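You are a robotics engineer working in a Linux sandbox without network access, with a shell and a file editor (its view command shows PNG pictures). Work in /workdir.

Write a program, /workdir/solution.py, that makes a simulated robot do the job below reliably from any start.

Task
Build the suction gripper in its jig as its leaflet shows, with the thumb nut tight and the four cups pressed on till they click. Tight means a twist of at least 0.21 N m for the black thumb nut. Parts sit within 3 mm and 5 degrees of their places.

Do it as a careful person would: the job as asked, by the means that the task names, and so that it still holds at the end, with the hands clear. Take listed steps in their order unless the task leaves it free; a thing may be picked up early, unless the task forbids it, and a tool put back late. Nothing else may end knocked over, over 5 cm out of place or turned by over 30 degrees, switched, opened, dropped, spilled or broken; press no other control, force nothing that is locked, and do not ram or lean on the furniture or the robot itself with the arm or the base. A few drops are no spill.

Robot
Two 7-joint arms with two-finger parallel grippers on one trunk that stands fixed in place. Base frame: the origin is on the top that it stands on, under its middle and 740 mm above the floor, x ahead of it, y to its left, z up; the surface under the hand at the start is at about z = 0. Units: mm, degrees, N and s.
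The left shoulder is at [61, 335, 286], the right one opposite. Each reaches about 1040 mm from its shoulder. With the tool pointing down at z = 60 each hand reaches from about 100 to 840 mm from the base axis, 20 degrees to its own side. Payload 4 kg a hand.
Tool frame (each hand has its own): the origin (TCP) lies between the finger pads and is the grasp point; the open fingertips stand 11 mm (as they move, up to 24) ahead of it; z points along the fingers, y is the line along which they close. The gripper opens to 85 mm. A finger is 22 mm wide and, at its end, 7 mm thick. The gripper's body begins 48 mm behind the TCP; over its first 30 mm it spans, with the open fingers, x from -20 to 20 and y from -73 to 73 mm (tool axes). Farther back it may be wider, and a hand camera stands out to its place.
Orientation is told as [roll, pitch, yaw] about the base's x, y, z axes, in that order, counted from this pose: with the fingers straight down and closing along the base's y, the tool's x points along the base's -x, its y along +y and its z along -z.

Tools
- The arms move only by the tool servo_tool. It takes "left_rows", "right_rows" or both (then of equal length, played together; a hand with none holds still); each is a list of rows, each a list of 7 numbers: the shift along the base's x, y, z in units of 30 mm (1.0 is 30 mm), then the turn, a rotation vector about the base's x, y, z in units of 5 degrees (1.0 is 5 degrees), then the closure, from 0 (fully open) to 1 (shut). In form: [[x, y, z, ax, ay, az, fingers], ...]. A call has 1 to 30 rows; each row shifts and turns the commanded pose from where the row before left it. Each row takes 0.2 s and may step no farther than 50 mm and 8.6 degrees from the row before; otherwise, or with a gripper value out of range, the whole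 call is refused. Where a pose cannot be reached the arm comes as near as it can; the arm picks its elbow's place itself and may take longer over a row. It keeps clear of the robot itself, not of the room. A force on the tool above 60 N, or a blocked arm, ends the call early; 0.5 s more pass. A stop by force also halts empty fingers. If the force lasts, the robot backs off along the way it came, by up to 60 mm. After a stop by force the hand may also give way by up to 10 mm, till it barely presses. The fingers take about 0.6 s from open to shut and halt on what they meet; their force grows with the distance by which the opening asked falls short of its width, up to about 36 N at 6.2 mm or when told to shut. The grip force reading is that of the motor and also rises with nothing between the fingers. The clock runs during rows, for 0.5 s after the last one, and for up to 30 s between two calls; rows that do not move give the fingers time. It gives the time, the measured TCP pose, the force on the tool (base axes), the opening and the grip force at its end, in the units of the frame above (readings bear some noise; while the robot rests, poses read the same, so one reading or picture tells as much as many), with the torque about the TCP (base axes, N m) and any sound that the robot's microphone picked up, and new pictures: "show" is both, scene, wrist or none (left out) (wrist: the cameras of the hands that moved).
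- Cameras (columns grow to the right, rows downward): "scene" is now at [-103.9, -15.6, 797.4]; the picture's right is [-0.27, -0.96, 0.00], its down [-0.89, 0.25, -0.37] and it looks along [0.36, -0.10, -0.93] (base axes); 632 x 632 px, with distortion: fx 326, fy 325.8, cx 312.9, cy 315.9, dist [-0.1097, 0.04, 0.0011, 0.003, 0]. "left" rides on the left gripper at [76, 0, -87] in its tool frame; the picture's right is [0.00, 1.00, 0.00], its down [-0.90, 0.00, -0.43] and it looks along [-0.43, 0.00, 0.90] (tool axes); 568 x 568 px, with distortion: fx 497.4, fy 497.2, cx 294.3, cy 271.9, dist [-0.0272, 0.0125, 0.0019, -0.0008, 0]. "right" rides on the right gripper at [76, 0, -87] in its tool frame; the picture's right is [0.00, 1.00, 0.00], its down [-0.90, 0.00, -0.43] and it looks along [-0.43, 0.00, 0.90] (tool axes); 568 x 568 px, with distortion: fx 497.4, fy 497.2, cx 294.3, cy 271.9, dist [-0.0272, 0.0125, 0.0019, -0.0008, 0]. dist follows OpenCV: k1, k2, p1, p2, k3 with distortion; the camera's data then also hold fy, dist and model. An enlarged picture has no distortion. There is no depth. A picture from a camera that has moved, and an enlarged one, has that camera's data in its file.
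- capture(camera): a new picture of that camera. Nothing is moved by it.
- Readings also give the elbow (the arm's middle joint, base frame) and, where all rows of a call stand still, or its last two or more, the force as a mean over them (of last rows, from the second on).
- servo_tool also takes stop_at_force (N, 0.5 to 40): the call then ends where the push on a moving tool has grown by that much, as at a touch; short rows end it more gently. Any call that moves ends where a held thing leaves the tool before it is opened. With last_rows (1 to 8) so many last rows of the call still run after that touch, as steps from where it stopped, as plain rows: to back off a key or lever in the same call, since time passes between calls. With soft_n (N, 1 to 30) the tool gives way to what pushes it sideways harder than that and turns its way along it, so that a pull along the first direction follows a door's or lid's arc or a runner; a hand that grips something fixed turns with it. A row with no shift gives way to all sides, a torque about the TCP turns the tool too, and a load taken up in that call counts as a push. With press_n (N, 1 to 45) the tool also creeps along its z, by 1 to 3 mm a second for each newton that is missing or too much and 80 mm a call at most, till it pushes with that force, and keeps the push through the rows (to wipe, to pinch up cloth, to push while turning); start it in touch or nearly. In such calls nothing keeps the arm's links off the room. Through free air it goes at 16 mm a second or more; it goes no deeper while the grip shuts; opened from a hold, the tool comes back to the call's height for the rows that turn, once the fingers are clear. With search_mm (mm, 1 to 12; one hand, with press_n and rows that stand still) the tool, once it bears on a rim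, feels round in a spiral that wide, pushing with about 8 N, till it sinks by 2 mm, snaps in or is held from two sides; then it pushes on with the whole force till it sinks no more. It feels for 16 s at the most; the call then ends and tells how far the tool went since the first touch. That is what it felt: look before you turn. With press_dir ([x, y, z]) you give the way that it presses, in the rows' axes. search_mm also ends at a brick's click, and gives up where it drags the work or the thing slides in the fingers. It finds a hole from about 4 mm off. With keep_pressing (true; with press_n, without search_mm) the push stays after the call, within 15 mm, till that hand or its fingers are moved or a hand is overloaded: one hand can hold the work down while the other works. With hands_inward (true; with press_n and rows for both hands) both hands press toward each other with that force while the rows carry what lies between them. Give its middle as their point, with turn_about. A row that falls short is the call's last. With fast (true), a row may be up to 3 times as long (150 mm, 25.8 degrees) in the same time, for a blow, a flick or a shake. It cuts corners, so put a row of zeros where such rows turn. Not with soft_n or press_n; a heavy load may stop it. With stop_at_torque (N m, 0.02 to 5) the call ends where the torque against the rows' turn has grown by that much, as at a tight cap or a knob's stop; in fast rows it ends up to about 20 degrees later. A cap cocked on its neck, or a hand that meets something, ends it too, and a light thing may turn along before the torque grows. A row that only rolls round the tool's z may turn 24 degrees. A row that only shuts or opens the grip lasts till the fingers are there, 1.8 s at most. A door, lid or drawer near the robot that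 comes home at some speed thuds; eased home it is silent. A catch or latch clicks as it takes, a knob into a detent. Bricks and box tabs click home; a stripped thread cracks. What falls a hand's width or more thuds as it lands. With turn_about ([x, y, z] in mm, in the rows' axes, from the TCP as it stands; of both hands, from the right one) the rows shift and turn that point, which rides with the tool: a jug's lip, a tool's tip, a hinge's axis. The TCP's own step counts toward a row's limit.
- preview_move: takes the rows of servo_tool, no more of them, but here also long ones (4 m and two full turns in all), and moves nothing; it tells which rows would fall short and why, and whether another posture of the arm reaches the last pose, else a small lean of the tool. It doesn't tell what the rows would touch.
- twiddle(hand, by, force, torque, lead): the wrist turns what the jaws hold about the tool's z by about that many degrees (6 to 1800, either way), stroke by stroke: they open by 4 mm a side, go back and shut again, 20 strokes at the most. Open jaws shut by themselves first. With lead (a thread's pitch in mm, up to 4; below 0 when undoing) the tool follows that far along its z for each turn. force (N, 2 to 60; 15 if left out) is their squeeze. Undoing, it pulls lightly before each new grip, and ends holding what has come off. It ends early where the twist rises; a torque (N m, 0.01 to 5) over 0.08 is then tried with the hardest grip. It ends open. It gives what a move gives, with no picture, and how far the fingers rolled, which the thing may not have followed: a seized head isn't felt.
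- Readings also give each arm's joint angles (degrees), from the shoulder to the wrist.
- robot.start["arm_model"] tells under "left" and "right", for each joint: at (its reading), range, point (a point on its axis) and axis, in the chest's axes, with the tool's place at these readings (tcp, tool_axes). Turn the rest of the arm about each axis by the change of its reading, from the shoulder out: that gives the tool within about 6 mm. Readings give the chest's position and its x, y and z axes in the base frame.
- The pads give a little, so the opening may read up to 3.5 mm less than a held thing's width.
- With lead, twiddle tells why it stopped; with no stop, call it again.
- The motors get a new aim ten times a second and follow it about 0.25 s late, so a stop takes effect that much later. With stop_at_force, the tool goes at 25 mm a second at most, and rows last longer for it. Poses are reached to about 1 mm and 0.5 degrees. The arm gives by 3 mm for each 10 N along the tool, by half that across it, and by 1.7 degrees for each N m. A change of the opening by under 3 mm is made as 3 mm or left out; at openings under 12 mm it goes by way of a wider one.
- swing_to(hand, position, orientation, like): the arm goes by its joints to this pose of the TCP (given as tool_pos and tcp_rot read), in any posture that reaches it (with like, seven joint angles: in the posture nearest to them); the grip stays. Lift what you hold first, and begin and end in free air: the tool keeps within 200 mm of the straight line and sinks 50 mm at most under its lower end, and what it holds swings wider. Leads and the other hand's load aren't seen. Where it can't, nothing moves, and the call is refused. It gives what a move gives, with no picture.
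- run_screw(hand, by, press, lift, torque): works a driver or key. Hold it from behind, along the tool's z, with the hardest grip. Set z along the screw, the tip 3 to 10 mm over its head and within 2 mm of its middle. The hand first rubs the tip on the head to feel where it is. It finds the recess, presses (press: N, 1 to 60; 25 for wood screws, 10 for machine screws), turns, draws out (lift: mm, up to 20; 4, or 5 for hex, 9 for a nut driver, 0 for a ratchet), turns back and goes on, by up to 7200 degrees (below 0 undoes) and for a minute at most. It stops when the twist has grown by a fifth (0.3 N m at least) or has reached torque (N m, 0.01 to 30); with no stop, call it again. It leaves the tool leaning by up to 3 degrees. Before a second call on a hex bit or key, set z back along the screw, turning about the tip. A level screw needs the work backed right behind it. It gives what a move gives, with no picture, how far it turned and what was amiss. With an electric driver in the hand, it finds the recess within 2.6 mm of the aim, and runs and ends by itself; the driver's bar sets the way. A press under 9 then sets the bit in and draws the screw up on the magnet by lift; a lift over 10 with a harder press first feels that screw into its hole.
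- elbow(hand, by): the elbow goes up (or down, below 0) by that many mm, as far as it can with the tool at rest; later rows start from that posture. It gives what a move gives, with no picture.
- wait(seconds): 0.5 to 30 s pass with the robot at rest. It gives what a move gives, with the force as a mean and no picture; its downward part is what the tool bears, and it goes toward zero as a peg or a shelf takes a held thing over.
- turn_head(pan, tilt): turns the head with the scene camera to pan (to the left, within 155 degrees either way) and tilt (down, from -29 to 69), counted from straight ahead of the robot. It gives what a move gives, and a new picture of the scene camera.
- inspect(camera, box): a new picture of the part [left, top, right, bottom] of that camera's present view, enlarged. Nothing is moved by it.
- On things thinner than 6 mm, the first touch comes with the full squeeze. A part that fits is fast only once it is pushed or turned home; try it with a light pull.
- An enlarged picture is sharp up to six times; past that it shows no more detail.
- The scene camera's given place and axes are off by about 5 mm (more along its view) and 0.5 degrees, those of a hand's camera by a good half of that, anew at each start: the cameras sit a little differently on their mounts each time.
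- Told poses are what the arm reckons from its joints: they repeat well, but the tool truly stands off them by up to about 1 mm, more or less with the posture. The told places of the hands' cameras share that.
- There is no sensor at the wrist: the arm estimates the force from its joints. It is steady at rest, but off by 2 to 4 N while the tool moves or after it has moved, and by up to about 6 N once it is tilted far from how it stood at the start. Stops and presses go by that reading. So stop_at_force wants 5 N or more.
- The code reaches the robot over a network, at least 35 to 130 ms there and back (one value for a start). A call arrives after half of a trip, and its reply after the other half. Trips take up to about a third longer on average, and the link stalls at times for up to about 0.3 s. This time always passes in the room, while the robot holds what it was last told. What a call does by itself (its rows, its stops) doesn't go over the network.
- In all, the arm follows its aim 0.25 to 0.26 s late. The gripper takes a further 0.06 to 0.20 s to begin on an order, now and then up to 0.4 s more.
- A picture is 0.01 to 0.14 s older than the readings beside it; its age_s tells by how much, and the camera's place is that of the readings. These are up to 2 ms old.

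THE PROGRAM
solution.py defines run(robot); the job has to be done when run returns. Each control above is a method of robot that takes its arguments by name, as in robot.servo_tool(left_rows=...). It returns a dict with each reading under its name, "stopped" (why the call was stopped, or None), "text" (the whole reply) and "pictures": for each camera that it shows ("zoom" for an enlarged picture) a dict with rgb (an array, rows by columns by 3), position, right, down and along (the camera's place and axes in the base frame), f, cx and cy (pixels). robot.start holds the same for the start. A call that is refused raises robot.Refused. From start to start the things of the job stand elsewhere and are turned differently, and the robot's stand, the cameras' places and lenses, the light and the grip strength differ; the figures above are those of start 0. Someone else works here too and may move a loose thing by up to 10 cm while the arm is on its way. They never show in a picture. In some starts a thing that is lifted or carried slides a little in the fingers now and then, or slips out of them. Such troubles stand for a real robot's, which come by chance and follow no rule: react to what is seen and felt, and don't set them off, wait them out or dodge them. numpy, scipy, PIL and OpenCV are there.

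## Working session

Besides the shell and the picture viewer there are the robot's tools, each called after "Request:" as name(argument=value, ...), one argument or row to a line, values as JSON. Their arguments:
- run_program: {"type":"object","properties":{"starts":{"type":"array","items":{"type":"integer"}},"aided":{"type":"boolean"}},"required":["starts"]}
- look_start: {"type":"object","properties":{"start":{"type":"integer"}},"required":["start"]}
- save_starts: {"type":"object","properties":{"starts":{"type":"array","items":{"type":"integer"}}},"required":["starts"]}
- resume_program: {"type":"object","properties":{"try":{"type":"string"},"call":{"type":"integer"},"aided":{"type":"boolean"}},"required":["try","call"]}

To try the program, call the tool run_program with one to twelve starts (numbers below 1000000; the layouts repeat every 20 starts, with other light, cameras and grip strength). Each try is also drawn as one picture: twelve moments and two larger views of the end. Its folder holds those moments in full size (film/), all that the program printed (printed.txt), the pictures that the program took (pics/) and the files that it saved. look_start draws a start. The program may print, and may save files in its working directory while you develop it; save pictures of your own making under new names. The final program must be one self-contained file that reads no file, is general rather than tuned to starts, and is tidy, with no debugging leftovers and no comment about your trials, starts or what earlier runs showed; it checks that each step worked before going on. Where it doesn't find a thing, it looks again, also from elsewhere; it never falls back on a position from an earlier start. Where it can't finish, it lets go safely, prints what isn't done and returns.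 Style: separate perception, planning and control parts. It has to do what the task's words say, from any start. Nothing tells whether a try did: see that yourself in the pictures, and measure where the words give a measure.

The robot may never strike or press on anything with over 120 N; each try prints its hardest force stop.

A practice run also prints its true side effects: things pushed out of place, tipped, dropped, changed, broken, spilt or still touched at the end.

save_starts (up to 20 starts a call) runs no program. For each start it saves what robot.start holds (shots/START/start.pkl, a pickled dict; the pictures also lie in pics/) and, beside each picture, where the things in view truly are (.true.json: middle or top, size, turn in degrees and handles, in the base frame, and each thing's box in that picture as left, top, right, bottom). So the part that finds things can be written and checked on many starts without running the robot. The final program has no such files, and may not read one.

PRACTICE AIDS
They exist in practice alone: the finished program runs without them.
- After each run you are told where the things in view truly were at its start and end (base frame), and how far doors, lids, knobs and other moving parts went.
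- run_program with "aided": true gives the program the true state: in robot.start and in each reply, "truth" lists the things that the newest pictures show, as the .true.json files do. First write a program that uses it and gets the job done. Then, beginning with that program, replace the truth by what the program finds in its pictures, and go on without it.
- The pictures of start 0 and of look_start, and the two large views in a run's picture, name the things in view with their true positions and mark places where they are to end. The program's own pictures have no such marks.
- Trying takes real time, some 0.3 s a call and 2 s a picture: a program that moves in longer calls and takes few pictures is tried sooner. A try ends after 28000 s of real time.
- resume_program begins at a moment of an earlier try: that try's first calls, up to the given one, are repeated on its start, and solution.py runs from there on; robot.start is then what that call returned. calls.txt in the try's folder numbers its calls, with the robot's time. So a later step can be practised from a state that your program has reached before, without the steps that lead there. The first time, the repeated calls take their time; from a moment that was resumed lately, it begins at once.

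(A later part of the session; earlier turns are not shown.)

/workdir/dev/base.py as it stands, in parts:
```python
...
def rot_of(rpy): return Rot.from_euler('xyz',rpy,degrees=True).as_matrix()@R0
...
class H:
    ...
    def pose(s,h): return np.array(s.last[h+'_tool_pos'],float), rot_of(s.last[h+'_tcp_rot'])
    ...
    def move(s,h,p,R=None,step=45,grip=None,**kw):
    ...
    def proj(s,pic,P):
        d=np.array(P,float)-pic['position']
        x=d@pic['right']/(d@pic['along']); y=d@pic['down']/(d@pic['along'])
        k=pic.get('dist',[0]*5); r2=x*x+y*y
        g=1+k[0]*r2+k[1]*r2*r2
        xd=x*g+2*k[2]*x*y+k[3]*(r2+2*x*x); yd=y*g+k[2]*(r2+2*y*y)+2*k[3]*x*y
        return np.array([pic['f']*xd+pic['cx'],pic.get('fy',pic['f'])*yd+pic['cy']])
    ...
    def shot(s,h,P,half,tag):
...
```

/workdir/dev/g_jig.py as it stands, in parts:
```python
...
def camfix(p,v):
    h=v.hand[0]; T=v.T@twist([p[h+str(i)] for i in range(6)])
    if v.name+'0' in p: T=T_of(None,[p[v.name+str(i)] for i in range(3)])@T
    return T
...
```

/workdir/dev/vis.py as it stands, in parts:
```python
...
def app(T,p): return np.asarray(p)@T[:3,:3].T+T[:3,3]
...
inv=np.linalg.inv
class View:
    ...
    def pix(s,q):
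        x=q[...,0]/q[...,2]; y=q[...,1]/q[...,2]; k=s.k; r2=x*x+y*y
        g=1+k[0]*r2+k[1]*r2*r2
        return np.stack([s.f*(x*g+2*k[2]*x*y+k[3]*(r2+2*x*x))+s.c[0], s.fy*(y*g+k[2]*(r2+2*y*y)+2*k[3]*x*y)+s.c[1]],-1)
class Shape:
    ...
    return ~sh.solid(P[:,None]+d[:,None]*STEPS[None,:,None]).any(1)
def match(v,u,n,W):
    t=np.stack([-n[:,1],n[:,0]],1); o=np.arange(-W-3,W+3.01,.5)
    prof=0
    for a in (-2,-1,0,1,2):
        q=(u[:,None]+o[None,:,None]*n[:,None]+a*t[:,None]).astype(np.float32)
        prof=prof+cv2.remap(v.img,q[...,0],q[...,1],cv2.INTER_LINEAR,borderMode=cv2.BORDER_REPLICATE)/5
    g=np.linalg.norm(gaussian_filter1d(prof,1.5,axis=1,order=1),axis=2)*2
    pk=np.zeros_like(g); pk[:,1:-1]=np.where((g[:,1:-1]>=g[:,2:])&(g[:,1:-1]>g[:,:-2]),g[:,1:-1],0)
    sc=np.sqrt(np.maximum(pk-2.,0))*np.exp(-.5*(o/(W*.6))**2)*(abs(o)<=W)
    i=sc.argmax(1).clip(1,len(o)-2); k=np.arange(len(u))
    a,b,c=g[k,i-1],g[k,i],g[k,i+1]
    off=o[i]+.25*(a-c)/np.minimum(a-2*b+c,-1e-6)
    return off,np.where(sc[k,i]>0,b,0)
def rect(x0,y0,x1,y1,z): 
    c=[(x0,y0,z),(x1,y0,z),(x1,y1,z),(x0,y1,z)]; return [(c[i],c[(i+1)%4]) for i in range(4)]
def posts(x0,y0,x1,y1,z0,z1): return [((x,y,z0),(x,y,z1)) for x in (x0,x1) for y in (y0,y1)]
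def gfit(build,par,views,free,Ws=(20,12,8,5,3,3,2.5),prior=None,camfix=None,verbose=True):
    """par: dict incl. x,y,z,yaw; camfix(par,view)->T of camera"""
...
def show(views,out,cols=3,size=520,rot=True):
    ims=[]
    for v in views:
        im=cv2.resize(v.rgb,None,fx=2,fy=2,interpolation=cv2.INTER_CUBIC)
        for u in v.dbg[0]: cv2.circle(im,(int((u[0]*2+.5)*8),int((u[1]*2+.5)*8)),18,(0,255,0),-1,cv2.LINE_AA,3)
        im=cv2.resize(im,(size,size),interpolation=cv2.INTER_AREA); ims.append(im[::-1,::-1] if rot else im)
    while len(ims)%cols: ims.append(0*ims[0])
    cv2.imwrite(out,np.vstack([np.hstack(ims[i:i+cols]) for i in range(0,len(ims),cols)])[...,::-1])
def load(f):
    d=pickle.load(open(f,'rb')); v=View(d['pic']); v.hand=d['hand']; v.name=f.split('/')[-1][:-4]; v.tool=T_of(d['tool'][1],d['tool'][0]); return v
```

View /tmp/a.png

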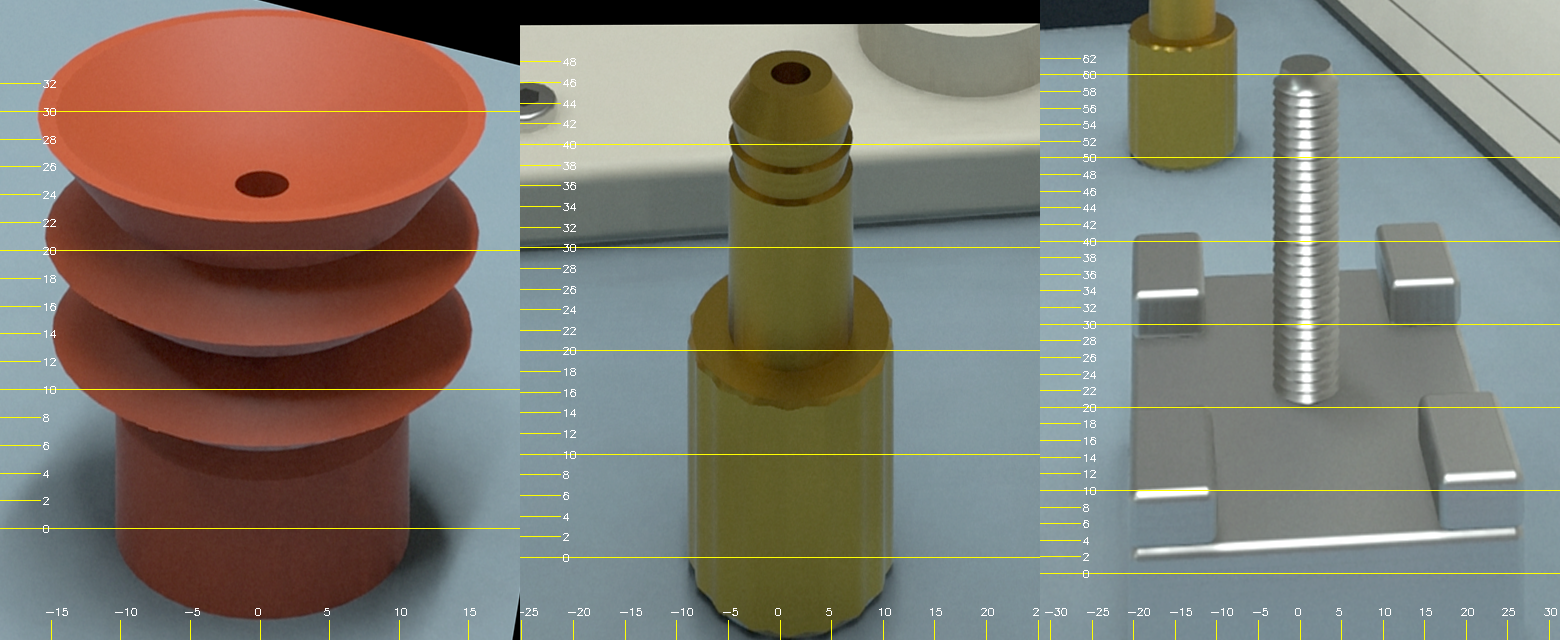

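```bash
cd /workdir/dev; cat > g_parts.py <<'EOF'
from vis import *
from g_jig import camfix,D
jp=pickle.load(open('jigpar.pkl','rb'))
def lathe(prof,bore=None,rings=None,walls=None,extra=(),step=1.):
    return Shape(lathes=[(0,0,prof)],bores=[(0,0)+b for b in (bore or [])],rings=[(0,0,prof[i][1],prof[i][0]) for i in rings]+[(0,0,z,r) for r,z in extra],walls=[(0,0,prof[i],prof[i+1]) for i in walls],step=step)
def cup(p):
    pr=[(p['rn'],0),(p['rn'],p['zn']),(p['r1'],p['z1']),(p['rw'],p['zw1']),(p['r2'],p['z2']),(p['rw'],p['zw2']),(p['r3'],p['z3'])]
    return lathe(pr,[(p['ri'],p['zh'])],[0,2,4,6],[0,5],[(p['rh'],p['zh']),(p['ri'],p['z3'])])
def holder(p):
    pr=[(p['rb'],0),(p['rb'],p['zb']),(p['rs'],p['zb']+.01),(p['rs'],p['z1']),(p['rs'],p['z3']),(p['rt'],p['zt'])]
    return lathe(pr,[],[0,1,4,5],[0,2,4],[(p['rh'],p['zt'])])
def nut(p):
    pr=[(p['rn'],0),(p['rn'],p['zn']),(p['r'],p['zn']+.01),(p['r'],p['h'])]
    return lathe(pr,[(p['rh'],-1)],[2,3],[2],[(p['rh'],p['h'])])
def disc(p):
    pr=[(p['r'],0),(p['r'],p['h']-p['c']),(p['r']-p['c'],p['h'])]
    return lathe(pr,[(p['rh'],-1),(p['rh']+p['ci'],p['h']-p['ci'])],[0,1,2],[0],[(p['rh'],p['h']-p['ci']),(p['rh']+p['ci'],p['h'])])
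def hub(p):
    a,b,h,t,ia,ib=p['a'],p['b'],p['h'],p['t'],p['ia'],p['ib']
    B=[(min(i*ia,i*a),min(j*ib,j*b),max(i*ia,i*a),max(j*ib,j*b)) for i in(-1,1) for j in(-1,1)]
    st=[(p['rs'],h),(p['rs'],p['zs']-1.2),(p['rt'],p['zs'])]
    return Shape(boxes=[((-a,-b,0),(a,b,h))]+[((q[0],q[1],0),(q[2],q[3],t)) for q in B],lathes=[(0,0,st)],lines=rect(-a,-b,a,b,h)+rect(-a,-b,a,b,0)+posts(-a,-b,a,b,0,h)+[l for q in B for l in rect(*q,t)],rings=[(0,0,p['zs'],p['rt'])],walls=[(0,0,st[0],st[1])],step=1.)
def bar(p):
    a,b,h,n,m=p['a'],p['b'],p['h'],p['n'],p['m']; up=p['up']
    lines=rect(n,-b,a,b,h)+rect(-a,-b,-n,b,h)+posts(-a,-b,a,b,0,h)
    lines+= rect(-a,-b,a,b,0)+rect(-n,-b,n,b,m) if up else rect(n,-b,a,b,0)+rect(-a,-b,-n,b,0)+rect(-n,-b,n,b,m)+rect(-n,-b,n,b,h)[::2]
    lines+= posts(-n,-b,n,b,m,h) if up else posts(-n,-b,n,b,0,m)
    return Shape(boxes=[((n,-b,0),(a,b,h)),((-a,-b,0),(-n,b,h)),((-a,-b,0 if up else m),(a,b,m if up else h))],bores=[(-p['s'],0,p['re'],-1),(p['s'],0,p['re'],-1),(0,0,p['rc'],-1)],lines=lines,rings=[(-p['s'],0,h,p['re']),(p['s'],0,h,p['re']),(0,0,m if up else h,p['rc']),(-p['s'],0,0,p['re']),(p['s'],0,0,p['re'])],step=1.5)
S=[]
def go(name,n,build,x,y,yaw,dims,fixed=(),useyaw=False,extra={}):
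    V=[load(D+f'{name}{i}.pkl') for i in n]
    par={**jp,'x':x,'y':y,'z':0,'yaw':yaw,**dims,**extra}
    pv=[v.name+str(i) for v in V for i in range(3)]
    for k in pv: par[k]=0.
    pr={k:.3 for k in pv}
    po=['x','y']+(['yaw'] if useyaw else [])
    par=gfit(build,par,V,po+pv,Ws=(20,14,10),camfix=camfix,prior=pr,verbose=False)
    pr={k:.3 for k in pv}; pr.update({k:1. for k in dims})
    par=gfit(build,par,V,po+[k for k in dims if k not in fixed]+pv,Ws=(10,7,5,4,3),camfix=camfix,prior=pr,verbose=False)
    print(name,{k:round(float(par[k]),2) for k in po+list(dims)},np.round([par[k] for k in pv],1))
    S.append(V[0]); S.append(V[-1])
go('cup',[0,1],cup,184,-181,0,dict(rn=10.5,zn=10,r1=15,z1=14,rw=11,zw1=17.5,r2=15.5,z2=21,zw2=24,r3=16,z3=30,ri=15,rh=2,zh=25),fixed=('z3','zn','zw1'))
go('holder',[0,1],holder,288,-235,0,dict(rb=9.9,zb=22,rs=6,z1=37,z3=43,rt=4,zt=46,rh=2),fixed=('zt','z1'))
go('nut',[0,1],nut,236,-346,0,dict(rn=10,zn=4,r=13.7,h=14,rh=4.4),fixed=('h','rn'))
go('disc',[0,1],disc,248,118,0,dict(r=17,h=9,c=.5,rh=4.6,ci=.8),fixed=('h',))
go('hub',[0,1,2],hub,468,-164,-107,dict(a=28,b=21,h=22,t=28,ia=12,ib=12,rs=4,zs=61,rt=3),useyaw=True,fixed=('zs',))
go('blue',[0,1,2],bar,395,146,-51,dict(a=79,b=11,h=14,n=11.5,m=7,s=66,re=6.8,rc=4.8),useyaw=True,extra=dict(up=1),fixed=('h',))
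go('black',[0,1],bar,452,29,169,dict(a=63,b=11,h=14,n=11.5,m=7,s=50,re=6.8,rc=4.8),useyaw=True,extra=dict(up=0),fixed=('h',))
show([S[i] for i in (1,3,5,7,8,9,11,12)],'/tmp/a.png',4,400)
EOF
time python3 g_parts.py
```

```text
Traceback (most recent call last):
  File "/workdir/dev/g_parts.py", line 42, in <module>
    go('cup',[0,1],cup,184,-181,0,dict(rn=10.5,zn=10,r1=15,z1=14,rw=11,zw1=17.5,r2=15.5,z2=21,zw2=24,r3=16,z3=30,ri=15,rh=2,zh=25),fixed=('z3','zn','zw1'))
    ~~^^^^^^^^^^^^^^^^^^^^^^^^^^^^^^^^^^^^^^^^^^^^^^^^^^^^^^^^^^^^^^^^^^^^^^^^^^^^^^^^^^^^^^^^^^^^^^^^^^^^^^^^^^^^^^^^^^^^^^^^^^^^^^^^^^^^^^^^^^^^^^^^^^^^^
  File "/workdir/dev/g_parts.py", line 37, in go
    par=gfit(build,par,V,po+pv,Ws=(20,14,10),camfix=camfix,prior=pr,verbose=False)
  File "/workdir/dev/vis.py", line 83, in gfit
    off,st=match(v,u[ok],n[ok],W); idx=np.where(ok)[0][st>0]
           ~~~~~^^^^^^^^^^^^^^^^^
  File "/workdir/dev/vis.py", line 59, in match
    prof=prof+cv2.remap(v.img,q[...,0],q[...,1],cv2.INTER_LINEAR,borderMode=cv2.BORDER_REPLICATE)/5
              ~~~~~~~~~^^^^^^^^^^^^^^^^^^^^^^^^^^^^^^^^^^^^^^^^^^^^^^^^^^^^^^^^^^^^^^^^^^^^^^^^^^
cv2.error: OpenCV(4.12.0) /io/opencv/modules/imgproc/src/imgwarp.cpp:1703: error: (-215:Assertion failed) !_map1.empty() in function 'remap'


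real	0m0.371s
user	0m0.479s
sys	0m0.074s
```

View /tmp/a.png

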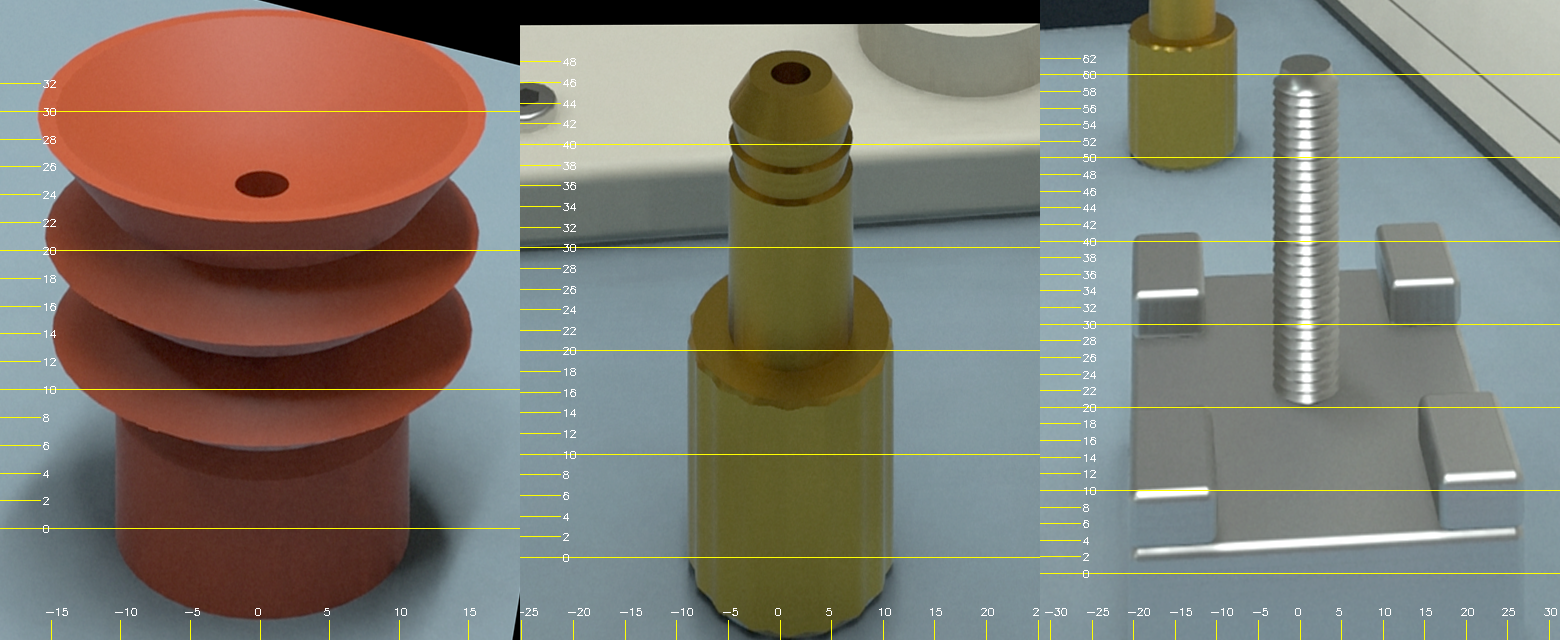

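```bash
cd /workdir/dev; sed -i 's/^def match(v,u,n,W):/def match(v,u,n,W):\n    if len(u)==0: return np.zeros(0),np.zeros(0)/' vis.py; time python3 g_parts.py; grep -c short ../runs/004_start0/printed.txt; grep short ../runs/004_start0/printed.txt
```

```text
cup {'x': 184.0, 'y': -181.0, 'rn': 10.5, 'zn': 10.0, 'r1': 15.0, 'z1': 14.0, 'rw': 11.0, 'zw1': 17.5, 'r2': 15.5, 'z2': 21.0, 'zw2': 24.0, 'r3': 16.0, 'z3': 30.0, 'ri': 15.0, 'rh': 2.0, 'zh': 25.0} [0. 0. 0. 0. 0. 0.]
holder {'x': 288.83, 'y': -234.73, 'rb': 9.93, 'zb': 21.1, 'rs': 6.04, 'z1': 37.0, 'z3': 42.96, 'rt': 4.02, 'zt': 46.0, 'rh': 1.93} [-0.2 -0.3 -0.6  0.2  0.3  0.3]
nut {'x': 236.71, 'y': -346.54, 'rn': 10.0, 'zn': 4.01, 'r': 13.65, 'h': 14.0, 'rh': 4.41} [ 0.  0.  0. -0. -0.  0.]
disc {'x': 248.07, 'y': 117.94, 'r': 16.57, 'h': 9.0, 'c': 0.0, 'rh': 4.58, 'ci': 0.81} [ 0.5 -0.1 -0.3 -0.5  0.1  0.1]
hub {'x': 469.04, 'y': -164.22, 'yaw': -106.03, 'a': 27.74, 'b': 20.73, 'h': 21.78, 't': 27.74, 'ia': 12.11, 'ib': 12.2, 'rs': 3.97, 'zs': 61.0, 'rt': 2.98} [ 0.5 -0.3  0.2 -0.5 -0.   0.3  0.   0.4  0.4]
blue {'x': 394.91, 'y': 145.75, 'yaw': -50.45, 'a': 78.87, 'b': 10.86, 'h': 14.0, 'n': 11.55, 'm': 6.75, 's': 66.09, 're': 7.03, 'rc': 5.1} [-0.   0.2 -0.  -0.1  0.4 -0.1  0.1 -0.6 -0.1]
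black {'x': 451.87, 'y': 29.12, 'yaw': 169.64, 'a': 62.87, 'b': 10.92, 'h': 14.0, 'n': 11.57, 'm': 7.23, 's': 49.94, 're': 6.84, 'rc': 4.88} [ 0.2  0.4 -0.4 -0.2 -0.4  0.1]
17
{'stopped': None, 'text': 'every row is in reach', 'every row is in reach': '', 'truth': [{'name': 'gripper hub', 'centre': [468.0, -164.0, 31.0], 'size': [56.0, 42.0, 61.0], 'yaw': -107.0, 'tilt': 0, 'foot_top_z': [0.0, 61.0]}, {'name': 'brass cup holder', 'centre': [256.0, 26.0, 23.0], 'size': [20.0, 20.0, 46.0], 'yaw': -175.0, 'tilt': 0, 'foot_top_z': [0.0, 46.0]}, {'name': 'brass cup holder', 'centre': [354.0, -268.0, 23.0], 'size': [20.0, 20.0, 46.0], 'yaw': -106.0, 'tilt': 0, 'foot_top_z': [0.0, 46.0]}, {'name': 'brass cup holder', 'centre': [489.0, -51.0, 23.0], 'size': [20.0, 20.0, 46.0], 'yaw': -120.0, 'tilt': 0, 'foot_top_z': [0.0, 46.0]}, {'name': 'brass cup holder', 'centre': [288.0, -235.0, 23.0], 'size': [20.0, 20.0, 46.0], 'yaw': 142.0, 'tilt': 0, 'foot_top_z': [0.0, 46.0]}, {'name': 'long blue arm', 'centre': [395.0, 146.0, 7.0], 'size': [158.0, 22.0, 14.0], 'yaw': -51.0, 'tilt': 0, 'foot_top_z': [0.0, 14.0]}, {'name': 'short black arm', 'centre': [452.0, 29.0, 7.0], 'size': [126.0, 22.0, 14.0], 'yaw': 169.0, 'tilt': 0, 'foot_top_z': [0.0, 14.0]}, {'name': 'clamp disc', 'centre': [248.0, 118.0, 5.0], 'size': [34.0, 34.0, 9.0], 'yaw': -147.0, 'tilt': 0, 'foot_top_z': [0.0, 9.0]}, {'name': 'black thumb nut', 'centre': [236.0, -346.0, 7.0], 'size': [28.0, 28.0, 14.0], 'yaw': 35.0, 'tilt': 0, 'foot_top_z': [0.0, 14.0]}, {'name': 'red suction cup', 'centre': [209.0, -77.0, 15.0], 'size': [32.0, 32.0, 30.0], 'yaw': -112.0, 'tilt': 0, 'foot_top_z': [0.0, 30.0]}, {'name': 'red suction cup', 'centre': [436.0, -251.0, 15.0], 'size': [32.0, 32.0, 30.0], 'yaw': 61.0, 'tilt': 0, 'foot_top_z': [0.0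, 30.0]}, {'name': 'red suction cup', 'centre': [372.0, -410.0, 15.0], 'size': [32.0, 32.0, 30.0], 'yaw': 11.0, 'tilt': 0, 'foot_top_z': [0.0, 30.0]}, {'name': 'red suction cup', 'centre': [184.0, -181.0, 15.0], 'size': [32.0, 32.0, 30.0], 'yaw': 141.0, 'tilt': 0, 'foot_top_z': [0.0, 30.0]}, {'name': 'gripper leaflet', 'centre': [634.0, -100.0, 133.0], 'size': [420.0, 193.0, 265.0], 'yaw': -90.0, 'tilt': 0, 'foot_top_z': [0.0, 265.0]}, {'name': 'black top cover', 'centre': [405.0, -470.0, 9.0], 'size': [46.0, 46.0, 17.0], 'yaw': -180.0, 'tilt': 0, 'foot_top_z': [0.0, 17.0]}, {'name': 'green light insert', 'centre': [305.0, -490.0, 16.0], 'size': [18.0, 18.0, 32.0], 'yaw': -180.0, 'tilt': 0, 'foot_top_z': [0.0, 32.0]}], 'pictures': {}}
{'stopped': None, 'text': 'every row is in reach', 'every row is in reach': '', 'truth': [{'name': 'gripper hub', 'centre': [468.0, -164.0, 31.0], 'size': [56.0, 42.0, 61.0], 'yaw': -107.0, 'tilt': 0, 'foot_top_z': [0.0, 61.0]}, {'name': 'brass cup holder', 'centre': [256.0, 26.0, 23.0], 'size': [20.0, 20.0, 46.0], 'yaw': -175.0, 'tilt': 0, 'foot_top_z': [0.0, 46.0]}, {'name': 'brass cup holder', 'centre': [354.0, -268.0, 23.0], 'size': [20.0, 20.0, 46.0], 'yaw': -106.0, 'tilt': 0, 'foot_top_z': [0.0, 46.0]}, {'name': 'brass cup holder', 'centre': [489.0, -51.0, 23.0], 'size': [20.0, 20.0, 46.0], 'yaw': -120.0, 'tilt': 0, 'foot_top_z': [0.0, 46.0]}, {'name': 'brass cup holder', 'centre': [288.0, -235.0, 23.0], 'size': [20.0, 20.0, 46.0], 'yaw': 142.0, 'tilt': 0, 'foot_top_z': [0.0, 46.0]}, {'name': 'long blue arm', 'centre': [395.0, 146.0, 7.0], 'size': [158.0, 22.0, 14.0], 'yaw': -51.0, 'tilt': 0, 'foot_top_z': [0.0, 14.0]}, {'name': 'short black arm', 'centre': [452.0, 29.0, 7.0], 'size': [126.0, 22.0, 14.0], 'yaw': 169.0, 'tilt': 0, 'foot_top_z':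 [0.0, 14.0]}, {'name': 'clamp disc', 'centre': [248.0, 118.0, 5.0], 'size': [34.0, 34.0, 9.0], 'yaw': -147.0, 'tilt': 0, 'foot_top_z': [0.0, 9.0]}, {'name': 'black thumb nut', 'centre': [236.0, -346.0, 7.0], 'size': [28.0, 28.0, 14.0], 'yaw': 35.0, 'tilt': 0, 'foot_top_z': [0.0, 14.0]}, {'name': 'red suction cup', 'centre': [209.0, -77.0, 15.0], 'size': [32.0, 32.0, 30.0], 'yaw': -112.0, 'tilt': 0, 'foot_top_z': [0.0, 30.0]}, {'name': 'red suction cup', 'centre': [436.0, -251.0, 15.0], 'size': [32.0, 32.0, 30.0], 'yaw': 61.0, 'tilt': 0, 'foot_top_z': [0.0, 30.0]}, {'name': 'red suction cup', 'centre': [372.0, -410.0, 15.0], 'size': [32.0, 32.0, 30.0], 'yaw': 11.0, 'tilt': 0, 'foot_top_z': [0.0, 30.0]}, {'name': 'red suction cup', 'centre': [184.0, -181.0, 15.0], 'size': [32.0, 32.0, 30.0], 'yaw': 141.0, 'tilt': 0, 'foot_top_z': [0.0, 30.0]}, {'name': 'gripper leaflet', 'centre': [634.0, -100.0, 133.0], 'size': [420.0, 193.0, 265.0], 'yaw': -90.0, 'tilt': 0, 'foot_top_z': [0.0, 265.0]}, {'name': 'black top cover', 'centre': [405.0, -470.0, 9.0], 'size': [46.0, 46.0, 17.0], 'yaw': -180.0, 'tilt': 0, 'foot_top_z': [0.0, 17.0]}, {'name': 'green light insert', 'centre': [305.0, -490.0, 16.0], 'size': [18.0, 18.0, 32.0], 'yaw': -180.0, 'tilt': 0, 'foot_top_z': [0.0, 32.0]}], 'pictures': {}}
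short right [ 330. -100.    8.] 150 64.5 [ 368.45152793 -122.2         173.84      ] [ 344.4 -137.8  172.7] time_s: 14.6
short right [ 330. -100.    8.] 60 88 [342.70553914 -77.99336067 177.7897014 ] [ 344.8 -104.7  176.6] time_s: 17.3
short right [ 330. -100.    8.] 0 40 [ 220.82499221 -100.          140.49559719] [286.3 -72.7 167.9] time_s: 26.4
short right [ 330. -100.    8.] 80 35 [ 309.1088538  -218.47957765  130.47618255] [ 298.1 -145.6  148.2] time_s: 29.8
short right [ 468. -164.   30.] 80 20 [ 448.84272289 -272.64631741  103.45811628] [ 427.4 -256.   134.7] time_s: 36.9
short right [ 468. -164.   30.] 0 25 [ 364.4997446  -164.          112.79381337] [ 403.  -219.7  195.8] time_s: 40.8
short right [ 184. -181.   15.] 100 15 [ 204.19612504 -295.53791678   78.56335857] [ 259.3 -270.   116.6] time_s: 49.0
short right [ 184. -181.   15.] 0 60 [ 156.69659496 -181.          124.8564503 ] [ 259.4 -270.   117.5] time_s: 51.6
short right [ 288. -235.   23.] 150 15 [ 388.72295362 -293.15242439   86.56335857] [ 270.3 -276.1  120.6] time_s: 54.3
short right [ 236. -346.    7.] 170 17 [ 367.1182637  -369.11968755   80.44419222] [ 300.5 -281.   219.7] time_s: 61.4
short right [ 236. -346.    7.] 90 60 [ 236.         -373.30340504  116.8564503 ] [ 270.9 -322.   183.8] time_s: 64.2
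short left [ 330. -100.    8.] -150 64.5 [368.45152793 -77.8        173.84      ] [342.1 -59.9 172.9] time_s: 82.2
short left [248. 118.   5.] -100 15 [271.55069266 251.5626151   73.75289901] [282.2 196.5 131. ] time_s: 94.0
short left [395. 146.   7.] -140 20 [493.90762692 228.99335327  87.31159971] [361.1 184.6 169.9] time_s: 102.4
short left [452.  29.   7.] -100 25 [473.11975114 148.77606068  98.25908065] [453.4 141.3 121.3] time_s: 117.8
real	0m3.078s
user	0m3.230s
sys	0m0.060s
```

View /tmp/a.png

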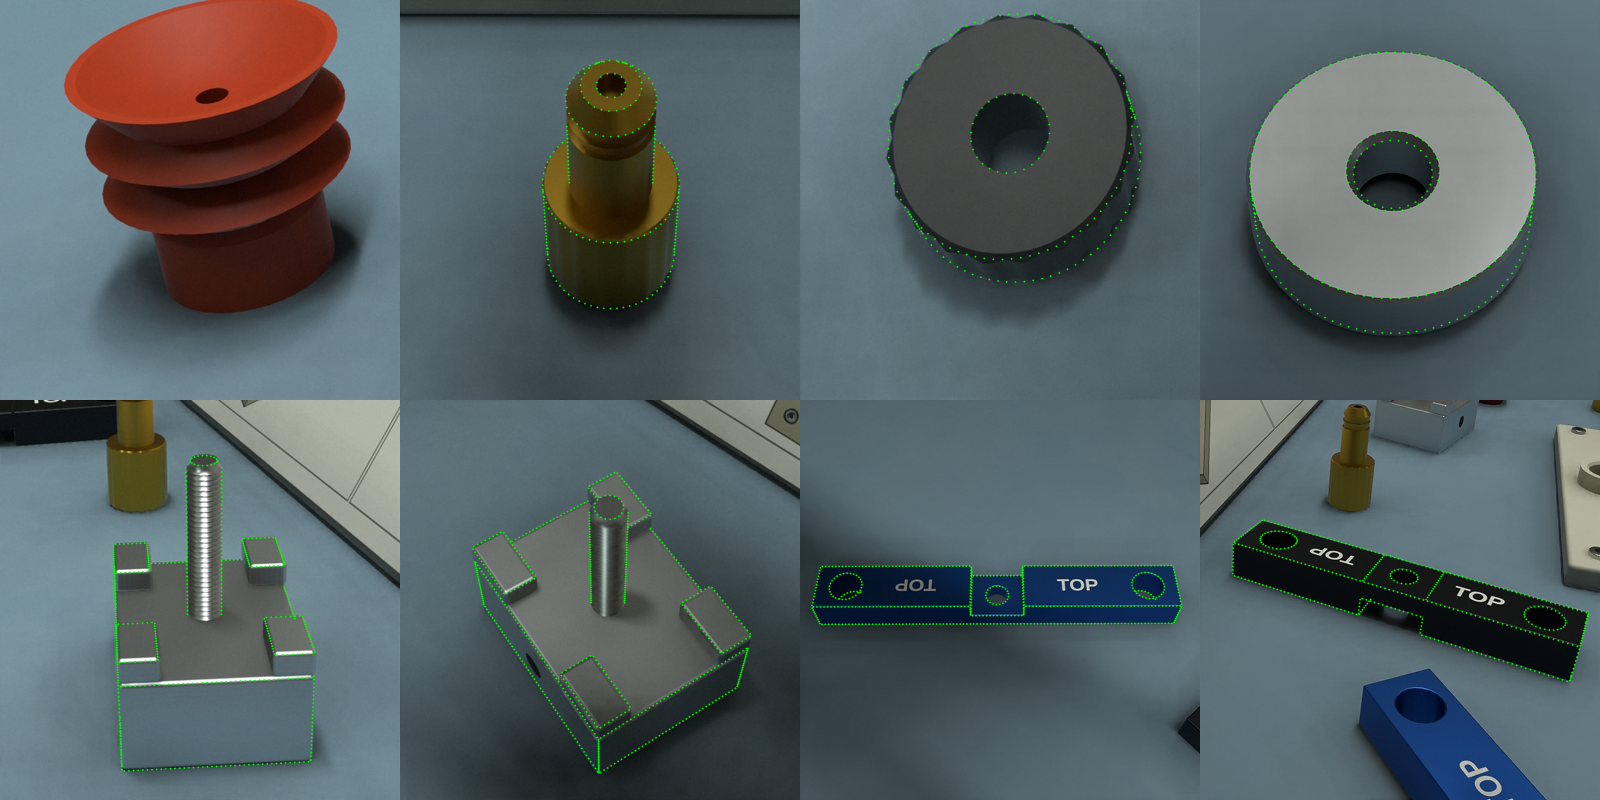

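```bash
cd /workdir/dev; sed -i "s/p\['r1'\]/p['q1']/g; s/p\['r2'\]/p['q2']/g; s/p\['r3'\]/p['q3']/g; s/r1=15,/q1=15,/; s/r2=15.5/q2=15.5/; s/r3=16/q3=16/" g_parts.py; python3 g_parts.py | head -1
cd ..; cat dev/base.py > solution.py; cat >> solution.py <<'EOF'
def run(robot):
    h=H(robot)
    def pv(hand,pts):
        p,R=h.pose(hand); rows=[]; y=0
        for q in pts:
            rows.append(list((np.array(q[:3])-p)/30)+[0,0,(q[3]-y)/5,0]); p=np.array(q[:3],float); y=q[3]
        t=time.time(); r=robot.preview_move(**{hand+'_rows':rows}); print(hand,pts,repr(r['text']),[k for k in r if k not in('text','stopped','pictures')], round(time.time()-t,2))
    pv('right',[(236,-346,150,-60),(236,-346,20,-60)])
    pv('right',[(330,-100,150,120),(330,-100,20,120)])
    pv('left',[(300,0,150,0),(116,-253,150,0),(116,-253,20,0)])
    pv('left',[(300,0,150,90),(57,-191,150,90),(57,-191,20,90)])
    for y in (0,90,135,180,225): pv('left',[(300,0,150,y),(57,-78,150,y),(57,-78,30,y)])
    for y in (0,-90,-135,-180,-225): pv('right',[(300,0,150,y),(57,-78,150,y),(57,-78,30,y)])
    h.move('left',[380,170,200],rot_of([0,0,0]))
    h.move('right',[380,-130,250],rot_of([0,0,0]))
    h.move('right',[380,-100,250],rot_of([-55,0,0])@Rot.from_euler('z',0).as_matrix())
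    r=h.move('right',[380,-100,250],Rot.from_euler('x',60,degrees=True).as_matrix()@rot_of([0,0,-90]))
    print(r['text'])
    for k,(g,yaw) in enumerate([(0,0),(0,90),(.5,90),(.75,90),(1,90)]):
        h.move('left',[380,170,200],rot_of([0,0,yaw]),grip=g); h.move('left',[380,170,200],rot_of([0,0,yaw]),grip=g)
        h.shot('right',[380,170,260],150,f'grip{k}')
        pickle.dump(h.pose('left')+(h.last['left_grip_width'],),open(f'gripL{k}.pkl','wb'))
        print(g,h.last['left_grip_width'])
        if k: robot.capture(camera='left')
EOF
```

```text
cup {'x': 184.2, 'y': -180.7, 'rn': 10.58, 'zn': 10.0, 'q1': 15.03, 'z1': 14.41, 'rw': 11.12, 'zw1': 17.5, 'q2': 15.55, 'z2': 21.43, 'zw2': 23.9, 'q3': 16.08, 'z3': 30.0, 'ri': 16.07, 'rh': 1.92, 'zh': 24.53} [ 0.1  0.1 -0.2 -0.1 -0.1 -0.4]
```

Request:
run_program(
  starts=[0],
)

```text
start 0: the program ran to its end; ended at 25 s after 42 calls; force stops 0; side effects: none; picture: runs/005_start0/film.png
truly, at the start (base frame, mm): gripper hub middle [468.0, -164.0, 31.0], turned -107.0 degrees; brass cup holder middle [256.0, 26.0, 23.0], turned -175.0 degrees; brass cup holder middle [354.0, -268.0, 23.0], turned -106.0 degrees; brass cup holder middle [489.0, -51.0, 23.0], turned -120.0 degrees; brass cup holder middle [288.0, -235.0, 23.0], turned 142.0 degrees; long blue arm middle [395.0, 146.0, 7.0], turned -51.0 degrees; short black arm middle [452.0, 29.0, 7.0], turned 169.0 degrees; clamp disc middle [248.0, 118.0, 5.0], turned -147.0 degrees; black thumb nut middle [236.0, -346.0, 7.0], turned 35.0 degrees; red suction cup middle [209.0, -77.0, 15.0], turned -112.0 degrees; red suction cup middle [436.0, -251.0, 15.0], turned 61.0 degrees; red suction cup middle [372.0, -410.0, 15.0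], turned 11.0 degrees; red suction cup middle [184.0, -181.0, 15.0], turned 141.0 degrees; gripper leaflet middle [634.0, -100.0, 133.0], turned -90.0 degrees; black top cover middle [405.0, -470.0, 9.0], turned -180.0 degrees; green light insert middle [305.0, -490.0, 16.0], turned -180.0 degrees
truly, at the end (base frame, mm): gripper hub middle [468.0, -164.0, 31.0], turned -107.0 degrees; brass cup holder middle [256.0, 26.0, 23.0], turned -175.0 degrees; brass cup holder middle [354.0, -268.0, 23.0], turned -106.0 degrees; brass cup holder middle [489.0, -51.0, 23.0], turned -120.0 degrees; brass cup holder middle [288.0, -235.0, 23.0], turned 142.0 degrees; long blue arm middle [395.0, 146.0, 7.0], turned -51.0 degrees; short black arm middle [452.0, 29.0, 7.0], turned 169.0 degrees; clamp disc middle [248.0, 118.0, 5.0], turned -147.0 degrees; black thumb nut middle [236.0, -346.0, 7.0], turned 35.0 degrees; red suction cup middle [209.0, -77.0, 15.0], turned -112.0 degrees; red suction cup middle [436.0, -251.0, 15.0], turned 61.0 degrees; red suction cup middle [372.0, -410.0, 15.0], turned 11.0 degrees; red suction cup middle [184.0, -181.0, 15.0], turned 141.0 degrees; gripper leaflet middle [634.0, -100.0, 133.0], turned -90.0 degrees; black top cover middle [405.0, -470.0, 9.0], turned -180.0 degrees
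 clear posture reaches the last pose from here; it does with the tool turned by [-11.0, -11.0, 0.0] degrees about the base axes)' ['left hand would fall short'] 0.77
left [(300, 0, 150, 0), (57, -78, 150, 0), (57, -78, 30, 0)] 'every row is in reach' ['every row is in reach'] 0.12
left [(300, 0, 150, 90), (57, -78, 150, 90), (57, -78, 30, 90)] 'every row is in reach' ['every row is in reach'] 0.13
left [(300, 0, 150, 135), (57, -78, 150, 135), (57, -78, 30, 135)] 'every row is in reach' ['every row is in reach'] 0.14
left [(300, 0, 150, 180), (57, -78, 150, 180), (57, -78, 30, 180)] 'every row is in reach' ['every row is in reach'] 0.15
left [(300, 0, 150, 225), (57, -78, 150, 225), (57, -78, 30, 225)] "left hand would fall short: row 3 (row 3: the arm would meet the robot's body; short by 40.0 mm and 0.0 degrees; no clear posture reaches the last pose from here)" ['left hand would fall short'] 1.06
right [(300, 0, 150, 0), (57, -78, 150, 0), (57, -78, 30, 0)] 'every row is in reach' ['every row is in reach'] 0.42
right [(300, 0, 150, -90), (57, -78, 150, -90), (57, -78, 30, -90)] 'every row is in reach' ['every row is in reach'] 0.48
right [(300, 0, 150, -135), (57, -78, 150, -135), (57, -78, 30, -135)] "right hand would fall short: row 3 (row 3: the arm would meet the robot's body; short by 40.0 mm and 0.0 degrees; no clear posture reaches the last pose from here)" ['right hand would fall short'] 0.47
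right [(300, 0, 150, -180), (57, -78, 150, -180), (57, -78, 30, -180)] 'every row is in reach' ['every row is in reach'] 0.6
right [(300, 0, 150, -225), (57, -78, 150, -225), (57, -78, 30, -225)] 'every row is in reach' ['every row is in reach'] 0.62
time_s: 8.6
left_tool_pos: [379.8, 169.9, 200.1]
left_tcp_rot: [0.0, 0.1, 0.0]
left_contact_force: [0.2, 1.1, 0.6]
left_torque: [-0.13, 0.05, -0.19]
left_grip_width: 85.1
left_grip_force: 0.1
left_joint angles: [-0.4, 17.4, -33.7, 110.8, 11.6, 55.2, 141.2]
left_elbow: [182.9, 336.9, 688.0]
right_tool_pos: [380.7, -100.0, 250.6]
right_tcp_rot: [-0.4, 59.9, -90.1]
right_contact_force: [2.5, 3.6, -1.4]
right_torque: [0.05, 0.3, 0.58]
right_grip_width: 85.1
right_grip_force: 0.1
right_joint angles: [120.6, -66.4, 85.8, 127.8, 23.4, 28.7, 53.4]
right_elbow: [263.9, -654.1, 459.9]
right joints allow a turn about the tool's z of: [320.0, -170.0]
chest position: [0.0, -0.0, 285.8]
chest axes: [[1.0, -0.0001, 0.0], [0.0001, 1.0, 0.0], [0.0, 0.0, 1.0]]
head pan, tilt: [-15.6, 68.0]
0 85.1
0 85.1
0.5 41.9
0.75 21.1
1 0.0
```

```bash
cd /workdir/dev; head -4 ../runs/005_start0/printed.txt | cut -c1-600; ls ../runs/005_start0/pics/*left.png; cat > g_grip.py <<'EOF'
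from vis import *
from g_jig import camfix
D='/workdir/runs/005_start0/'
jp=pickle.load(open('jigpar.pkl','rb'))
out=[]
for k in (0,1,2,4):
    v=load(D+f'grip{k}.pkl'); Tc=camfix(jp,v); p,R,w=pickle.load(open(D+f'gripL{k}.pkl','rb'))
    s=R[:,0] if k==0 else R[:,1]
    sc=2.2 if k==0 else 2.6; Wd=520 if k==0 else 440
    r=(np.arange(Wd)-Wd/2)/sc; z=-200+np.arange(640)/sc
    if k==0: z-=40
    P=p+r[None,:,None]*s+z[:,None,None]*R[:,2]
    u=v.pix(app(inv(Tc),P)).astype(np.float32)
    im=cv2.remap(np.clip(255*(v.rgb/255.)**.5,0,255).astype(np.uint8),u[...,0],u[...,1],cv2.INTER_CUBIC)
    for zz in range(-240,50,20):
        yy=int((zz-z[0])*sc); cv2.line(im,(0,yy),(Wd if zz%40==0 else 40,yy),(255,255,0),1); cv2.putText(im,str(zz),(2,yy-2),0,.35,(255,0,0))
    for rr in range(-120,121,20):
        xx=int(Wd/2+rr*sc); cv2.line(im,(xx,0 if rr%40==0 else 620),(xx,640),(255,255,0),1); cv2.putText(im,str(rr),(xx-6,615),0,.35,(255,0,0))
    out.append(im)
cv2.imwrite('/tmp/a.png',np.hstack(out)[...,::-1])
EOF
python3 g_grip.py
```

```text
right [(236, -346, 150, -60), (236, -346, 20, -60)] 'right hand would fall short: row 1, 2 (row 1: joint 4 at its end (1 is at the shoulder); short by 5.0 mm and 1.0 degrees; no clear posture reaches the last pose from here; it does with the tool turned by [-7.0, 13.0, 0.0] degrees about the base axes)' ['right hand would fall short'] 0.37
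right [(330, -100, 150, 120), (330, -100, 20, 120)] 'right hand would fall short: row 1, 2 (row 1: joint 1, 7 at its end (1 is at the shoulder); short by 10.0 mm and 5.0 degrees; another posture of the arm reaches the last pose)' ['right hand would fall short'] 0.44
left [(300, 0, 150, 0), (116, -253, 150, 0), (116, -253, 20, 0)] 'left hand would fall short: row 2, 3 (row 2: the arm would meet the other arm; short by 43.0 mm and 0.0 degrees; no clear posture reaches the last pose from here; it does with the tool turned by [0.0, 30.0, 0.0] degrees about the base axes)' ['left hand would fall short'] 0.7
left [(300, 0, 150, 90), (57, -191, 150, 90), (57, -191, 20, 90)] 'left hand would fall short: row 2, 3 (row 2: the arm would meet the other arm; short by 34.0 mm and 0.0 degrees; no clear posture reaches the last pose from here; it does with the tool turned by [-11.0, -11.0, 0.0] degrees about the base axes)' ['left hand would fall short'] 0.77
../runs/005_start0/pics/000_left.png
../runs/005_start0/pics/029_left.png
../runs/005_start0/pics/034_left.png
../runs/005_start0/pics/040_left.png
../runs/005_start0/pics/045_left.png
```

View /tmp/a.png

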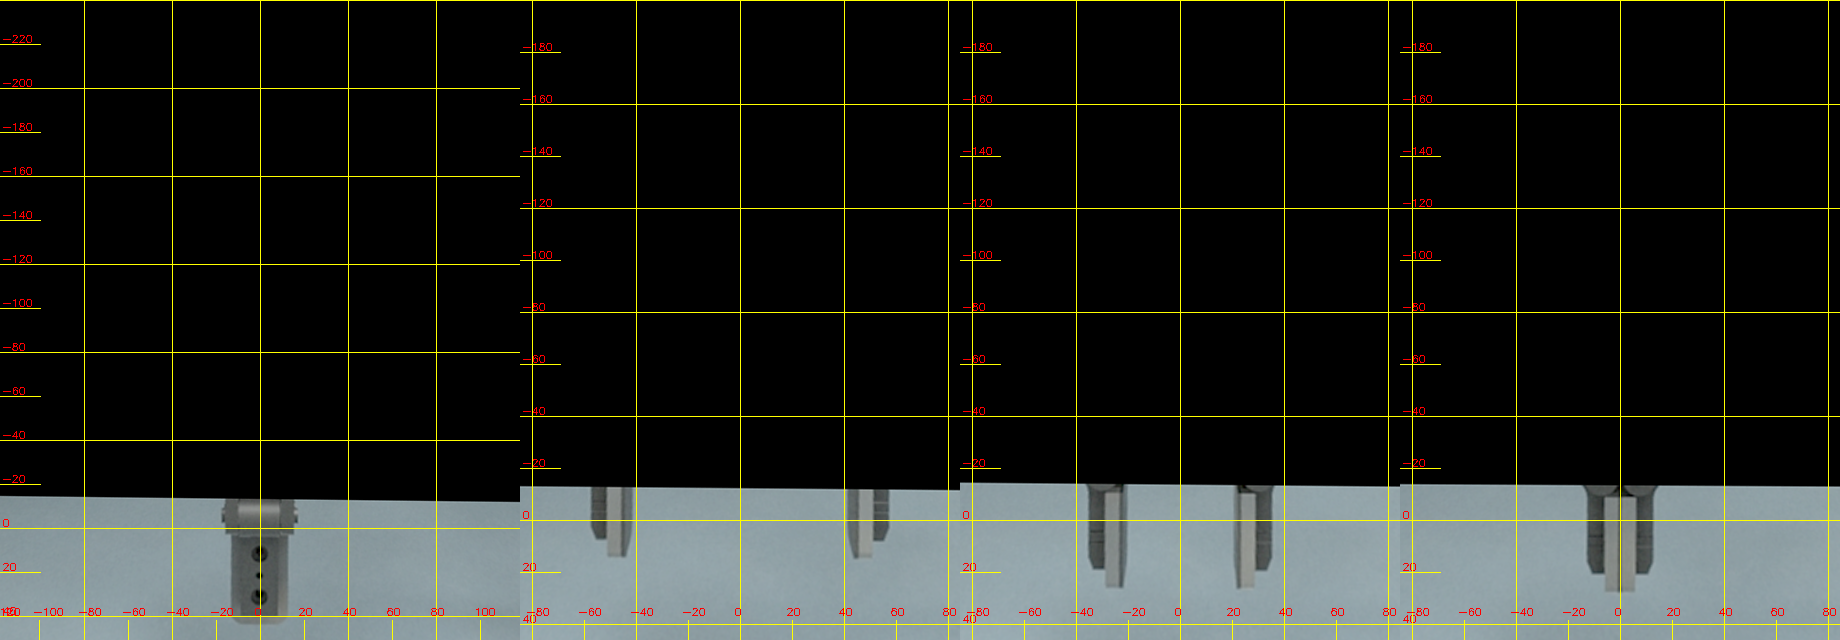

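```bash
cd /workdir; cat dev/base.py > solution.py; cat >> solution.py <<'EOF'
def run(robot):
    h=H(robot)
    T=[t for t in robot.start['truth'] if t['name']=='gripper hub'][0]
    pic=robot.start['pictures']['scene']; u=h.proj(pic,T['centre']); print(T)
    robot.inspect(camera='scene',box=[int(u[0]-30),int(u[1]-30),int(u[0]+30),int(u[1]+30)])
    def pv(hand,pts,y=0):
        p,R=h.pose(hand); rows=[]
        for q in pts:
            rows.append(list((np.array(q[:3])-p)/30)+[0,0,(q[3]-y)/5,0]); p=np.array(q[:3],float); y=q[3]
        return robot.preview_move(**{hand+'_rows':rows})['text']
    h.move('right',[330,-600,330],rot_of([0,0,-90])); h.move('left',[320,0,200],rot_of([0,0,0]))
    robot.capture(camera='scene')
    def tab(hand,P,Y,y0):
        for x,y,z in P:
            s=''
            for a in Y:
                t=pv(hand,[(x,y,130,a),(x,y,z,a)],y0)
                s+='.' if t.startswith('every') else 'o' if 'other arm' in t else 'b' if 'body' in t else 'j' if 'joint' in t else '?'
            print(hand,(x,y),s)
    tab('left',[(116,-253,27),(97,-238,27),(125,-262,35),(146,-288,27),(185,-408,27),(192,-298,35),(57,-191,27),(57,-78,35),(91,56,33),(88,48,27),(107,72,27),(66,144,27),(110,200,27),(236,-346,27),(241,-402,27)],range(-60,241,30),0)
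    print(h.move('left',[330,560,330],rot_of([0,0,90]))['text']); h.move('right',[320,0,200],rot_of([0,0,0]))
    robot.capture(camera='scene')
    tab('right',[(176,337,33),(173,248,33),(110,200,27),(66,144,27),(107,72,27),(91,56,33),(88,48,27),(57,-78,35),(195,260,27),(266,286,27)],range(60,-241,-30),0)
EOF
```

```text
(no output)
```

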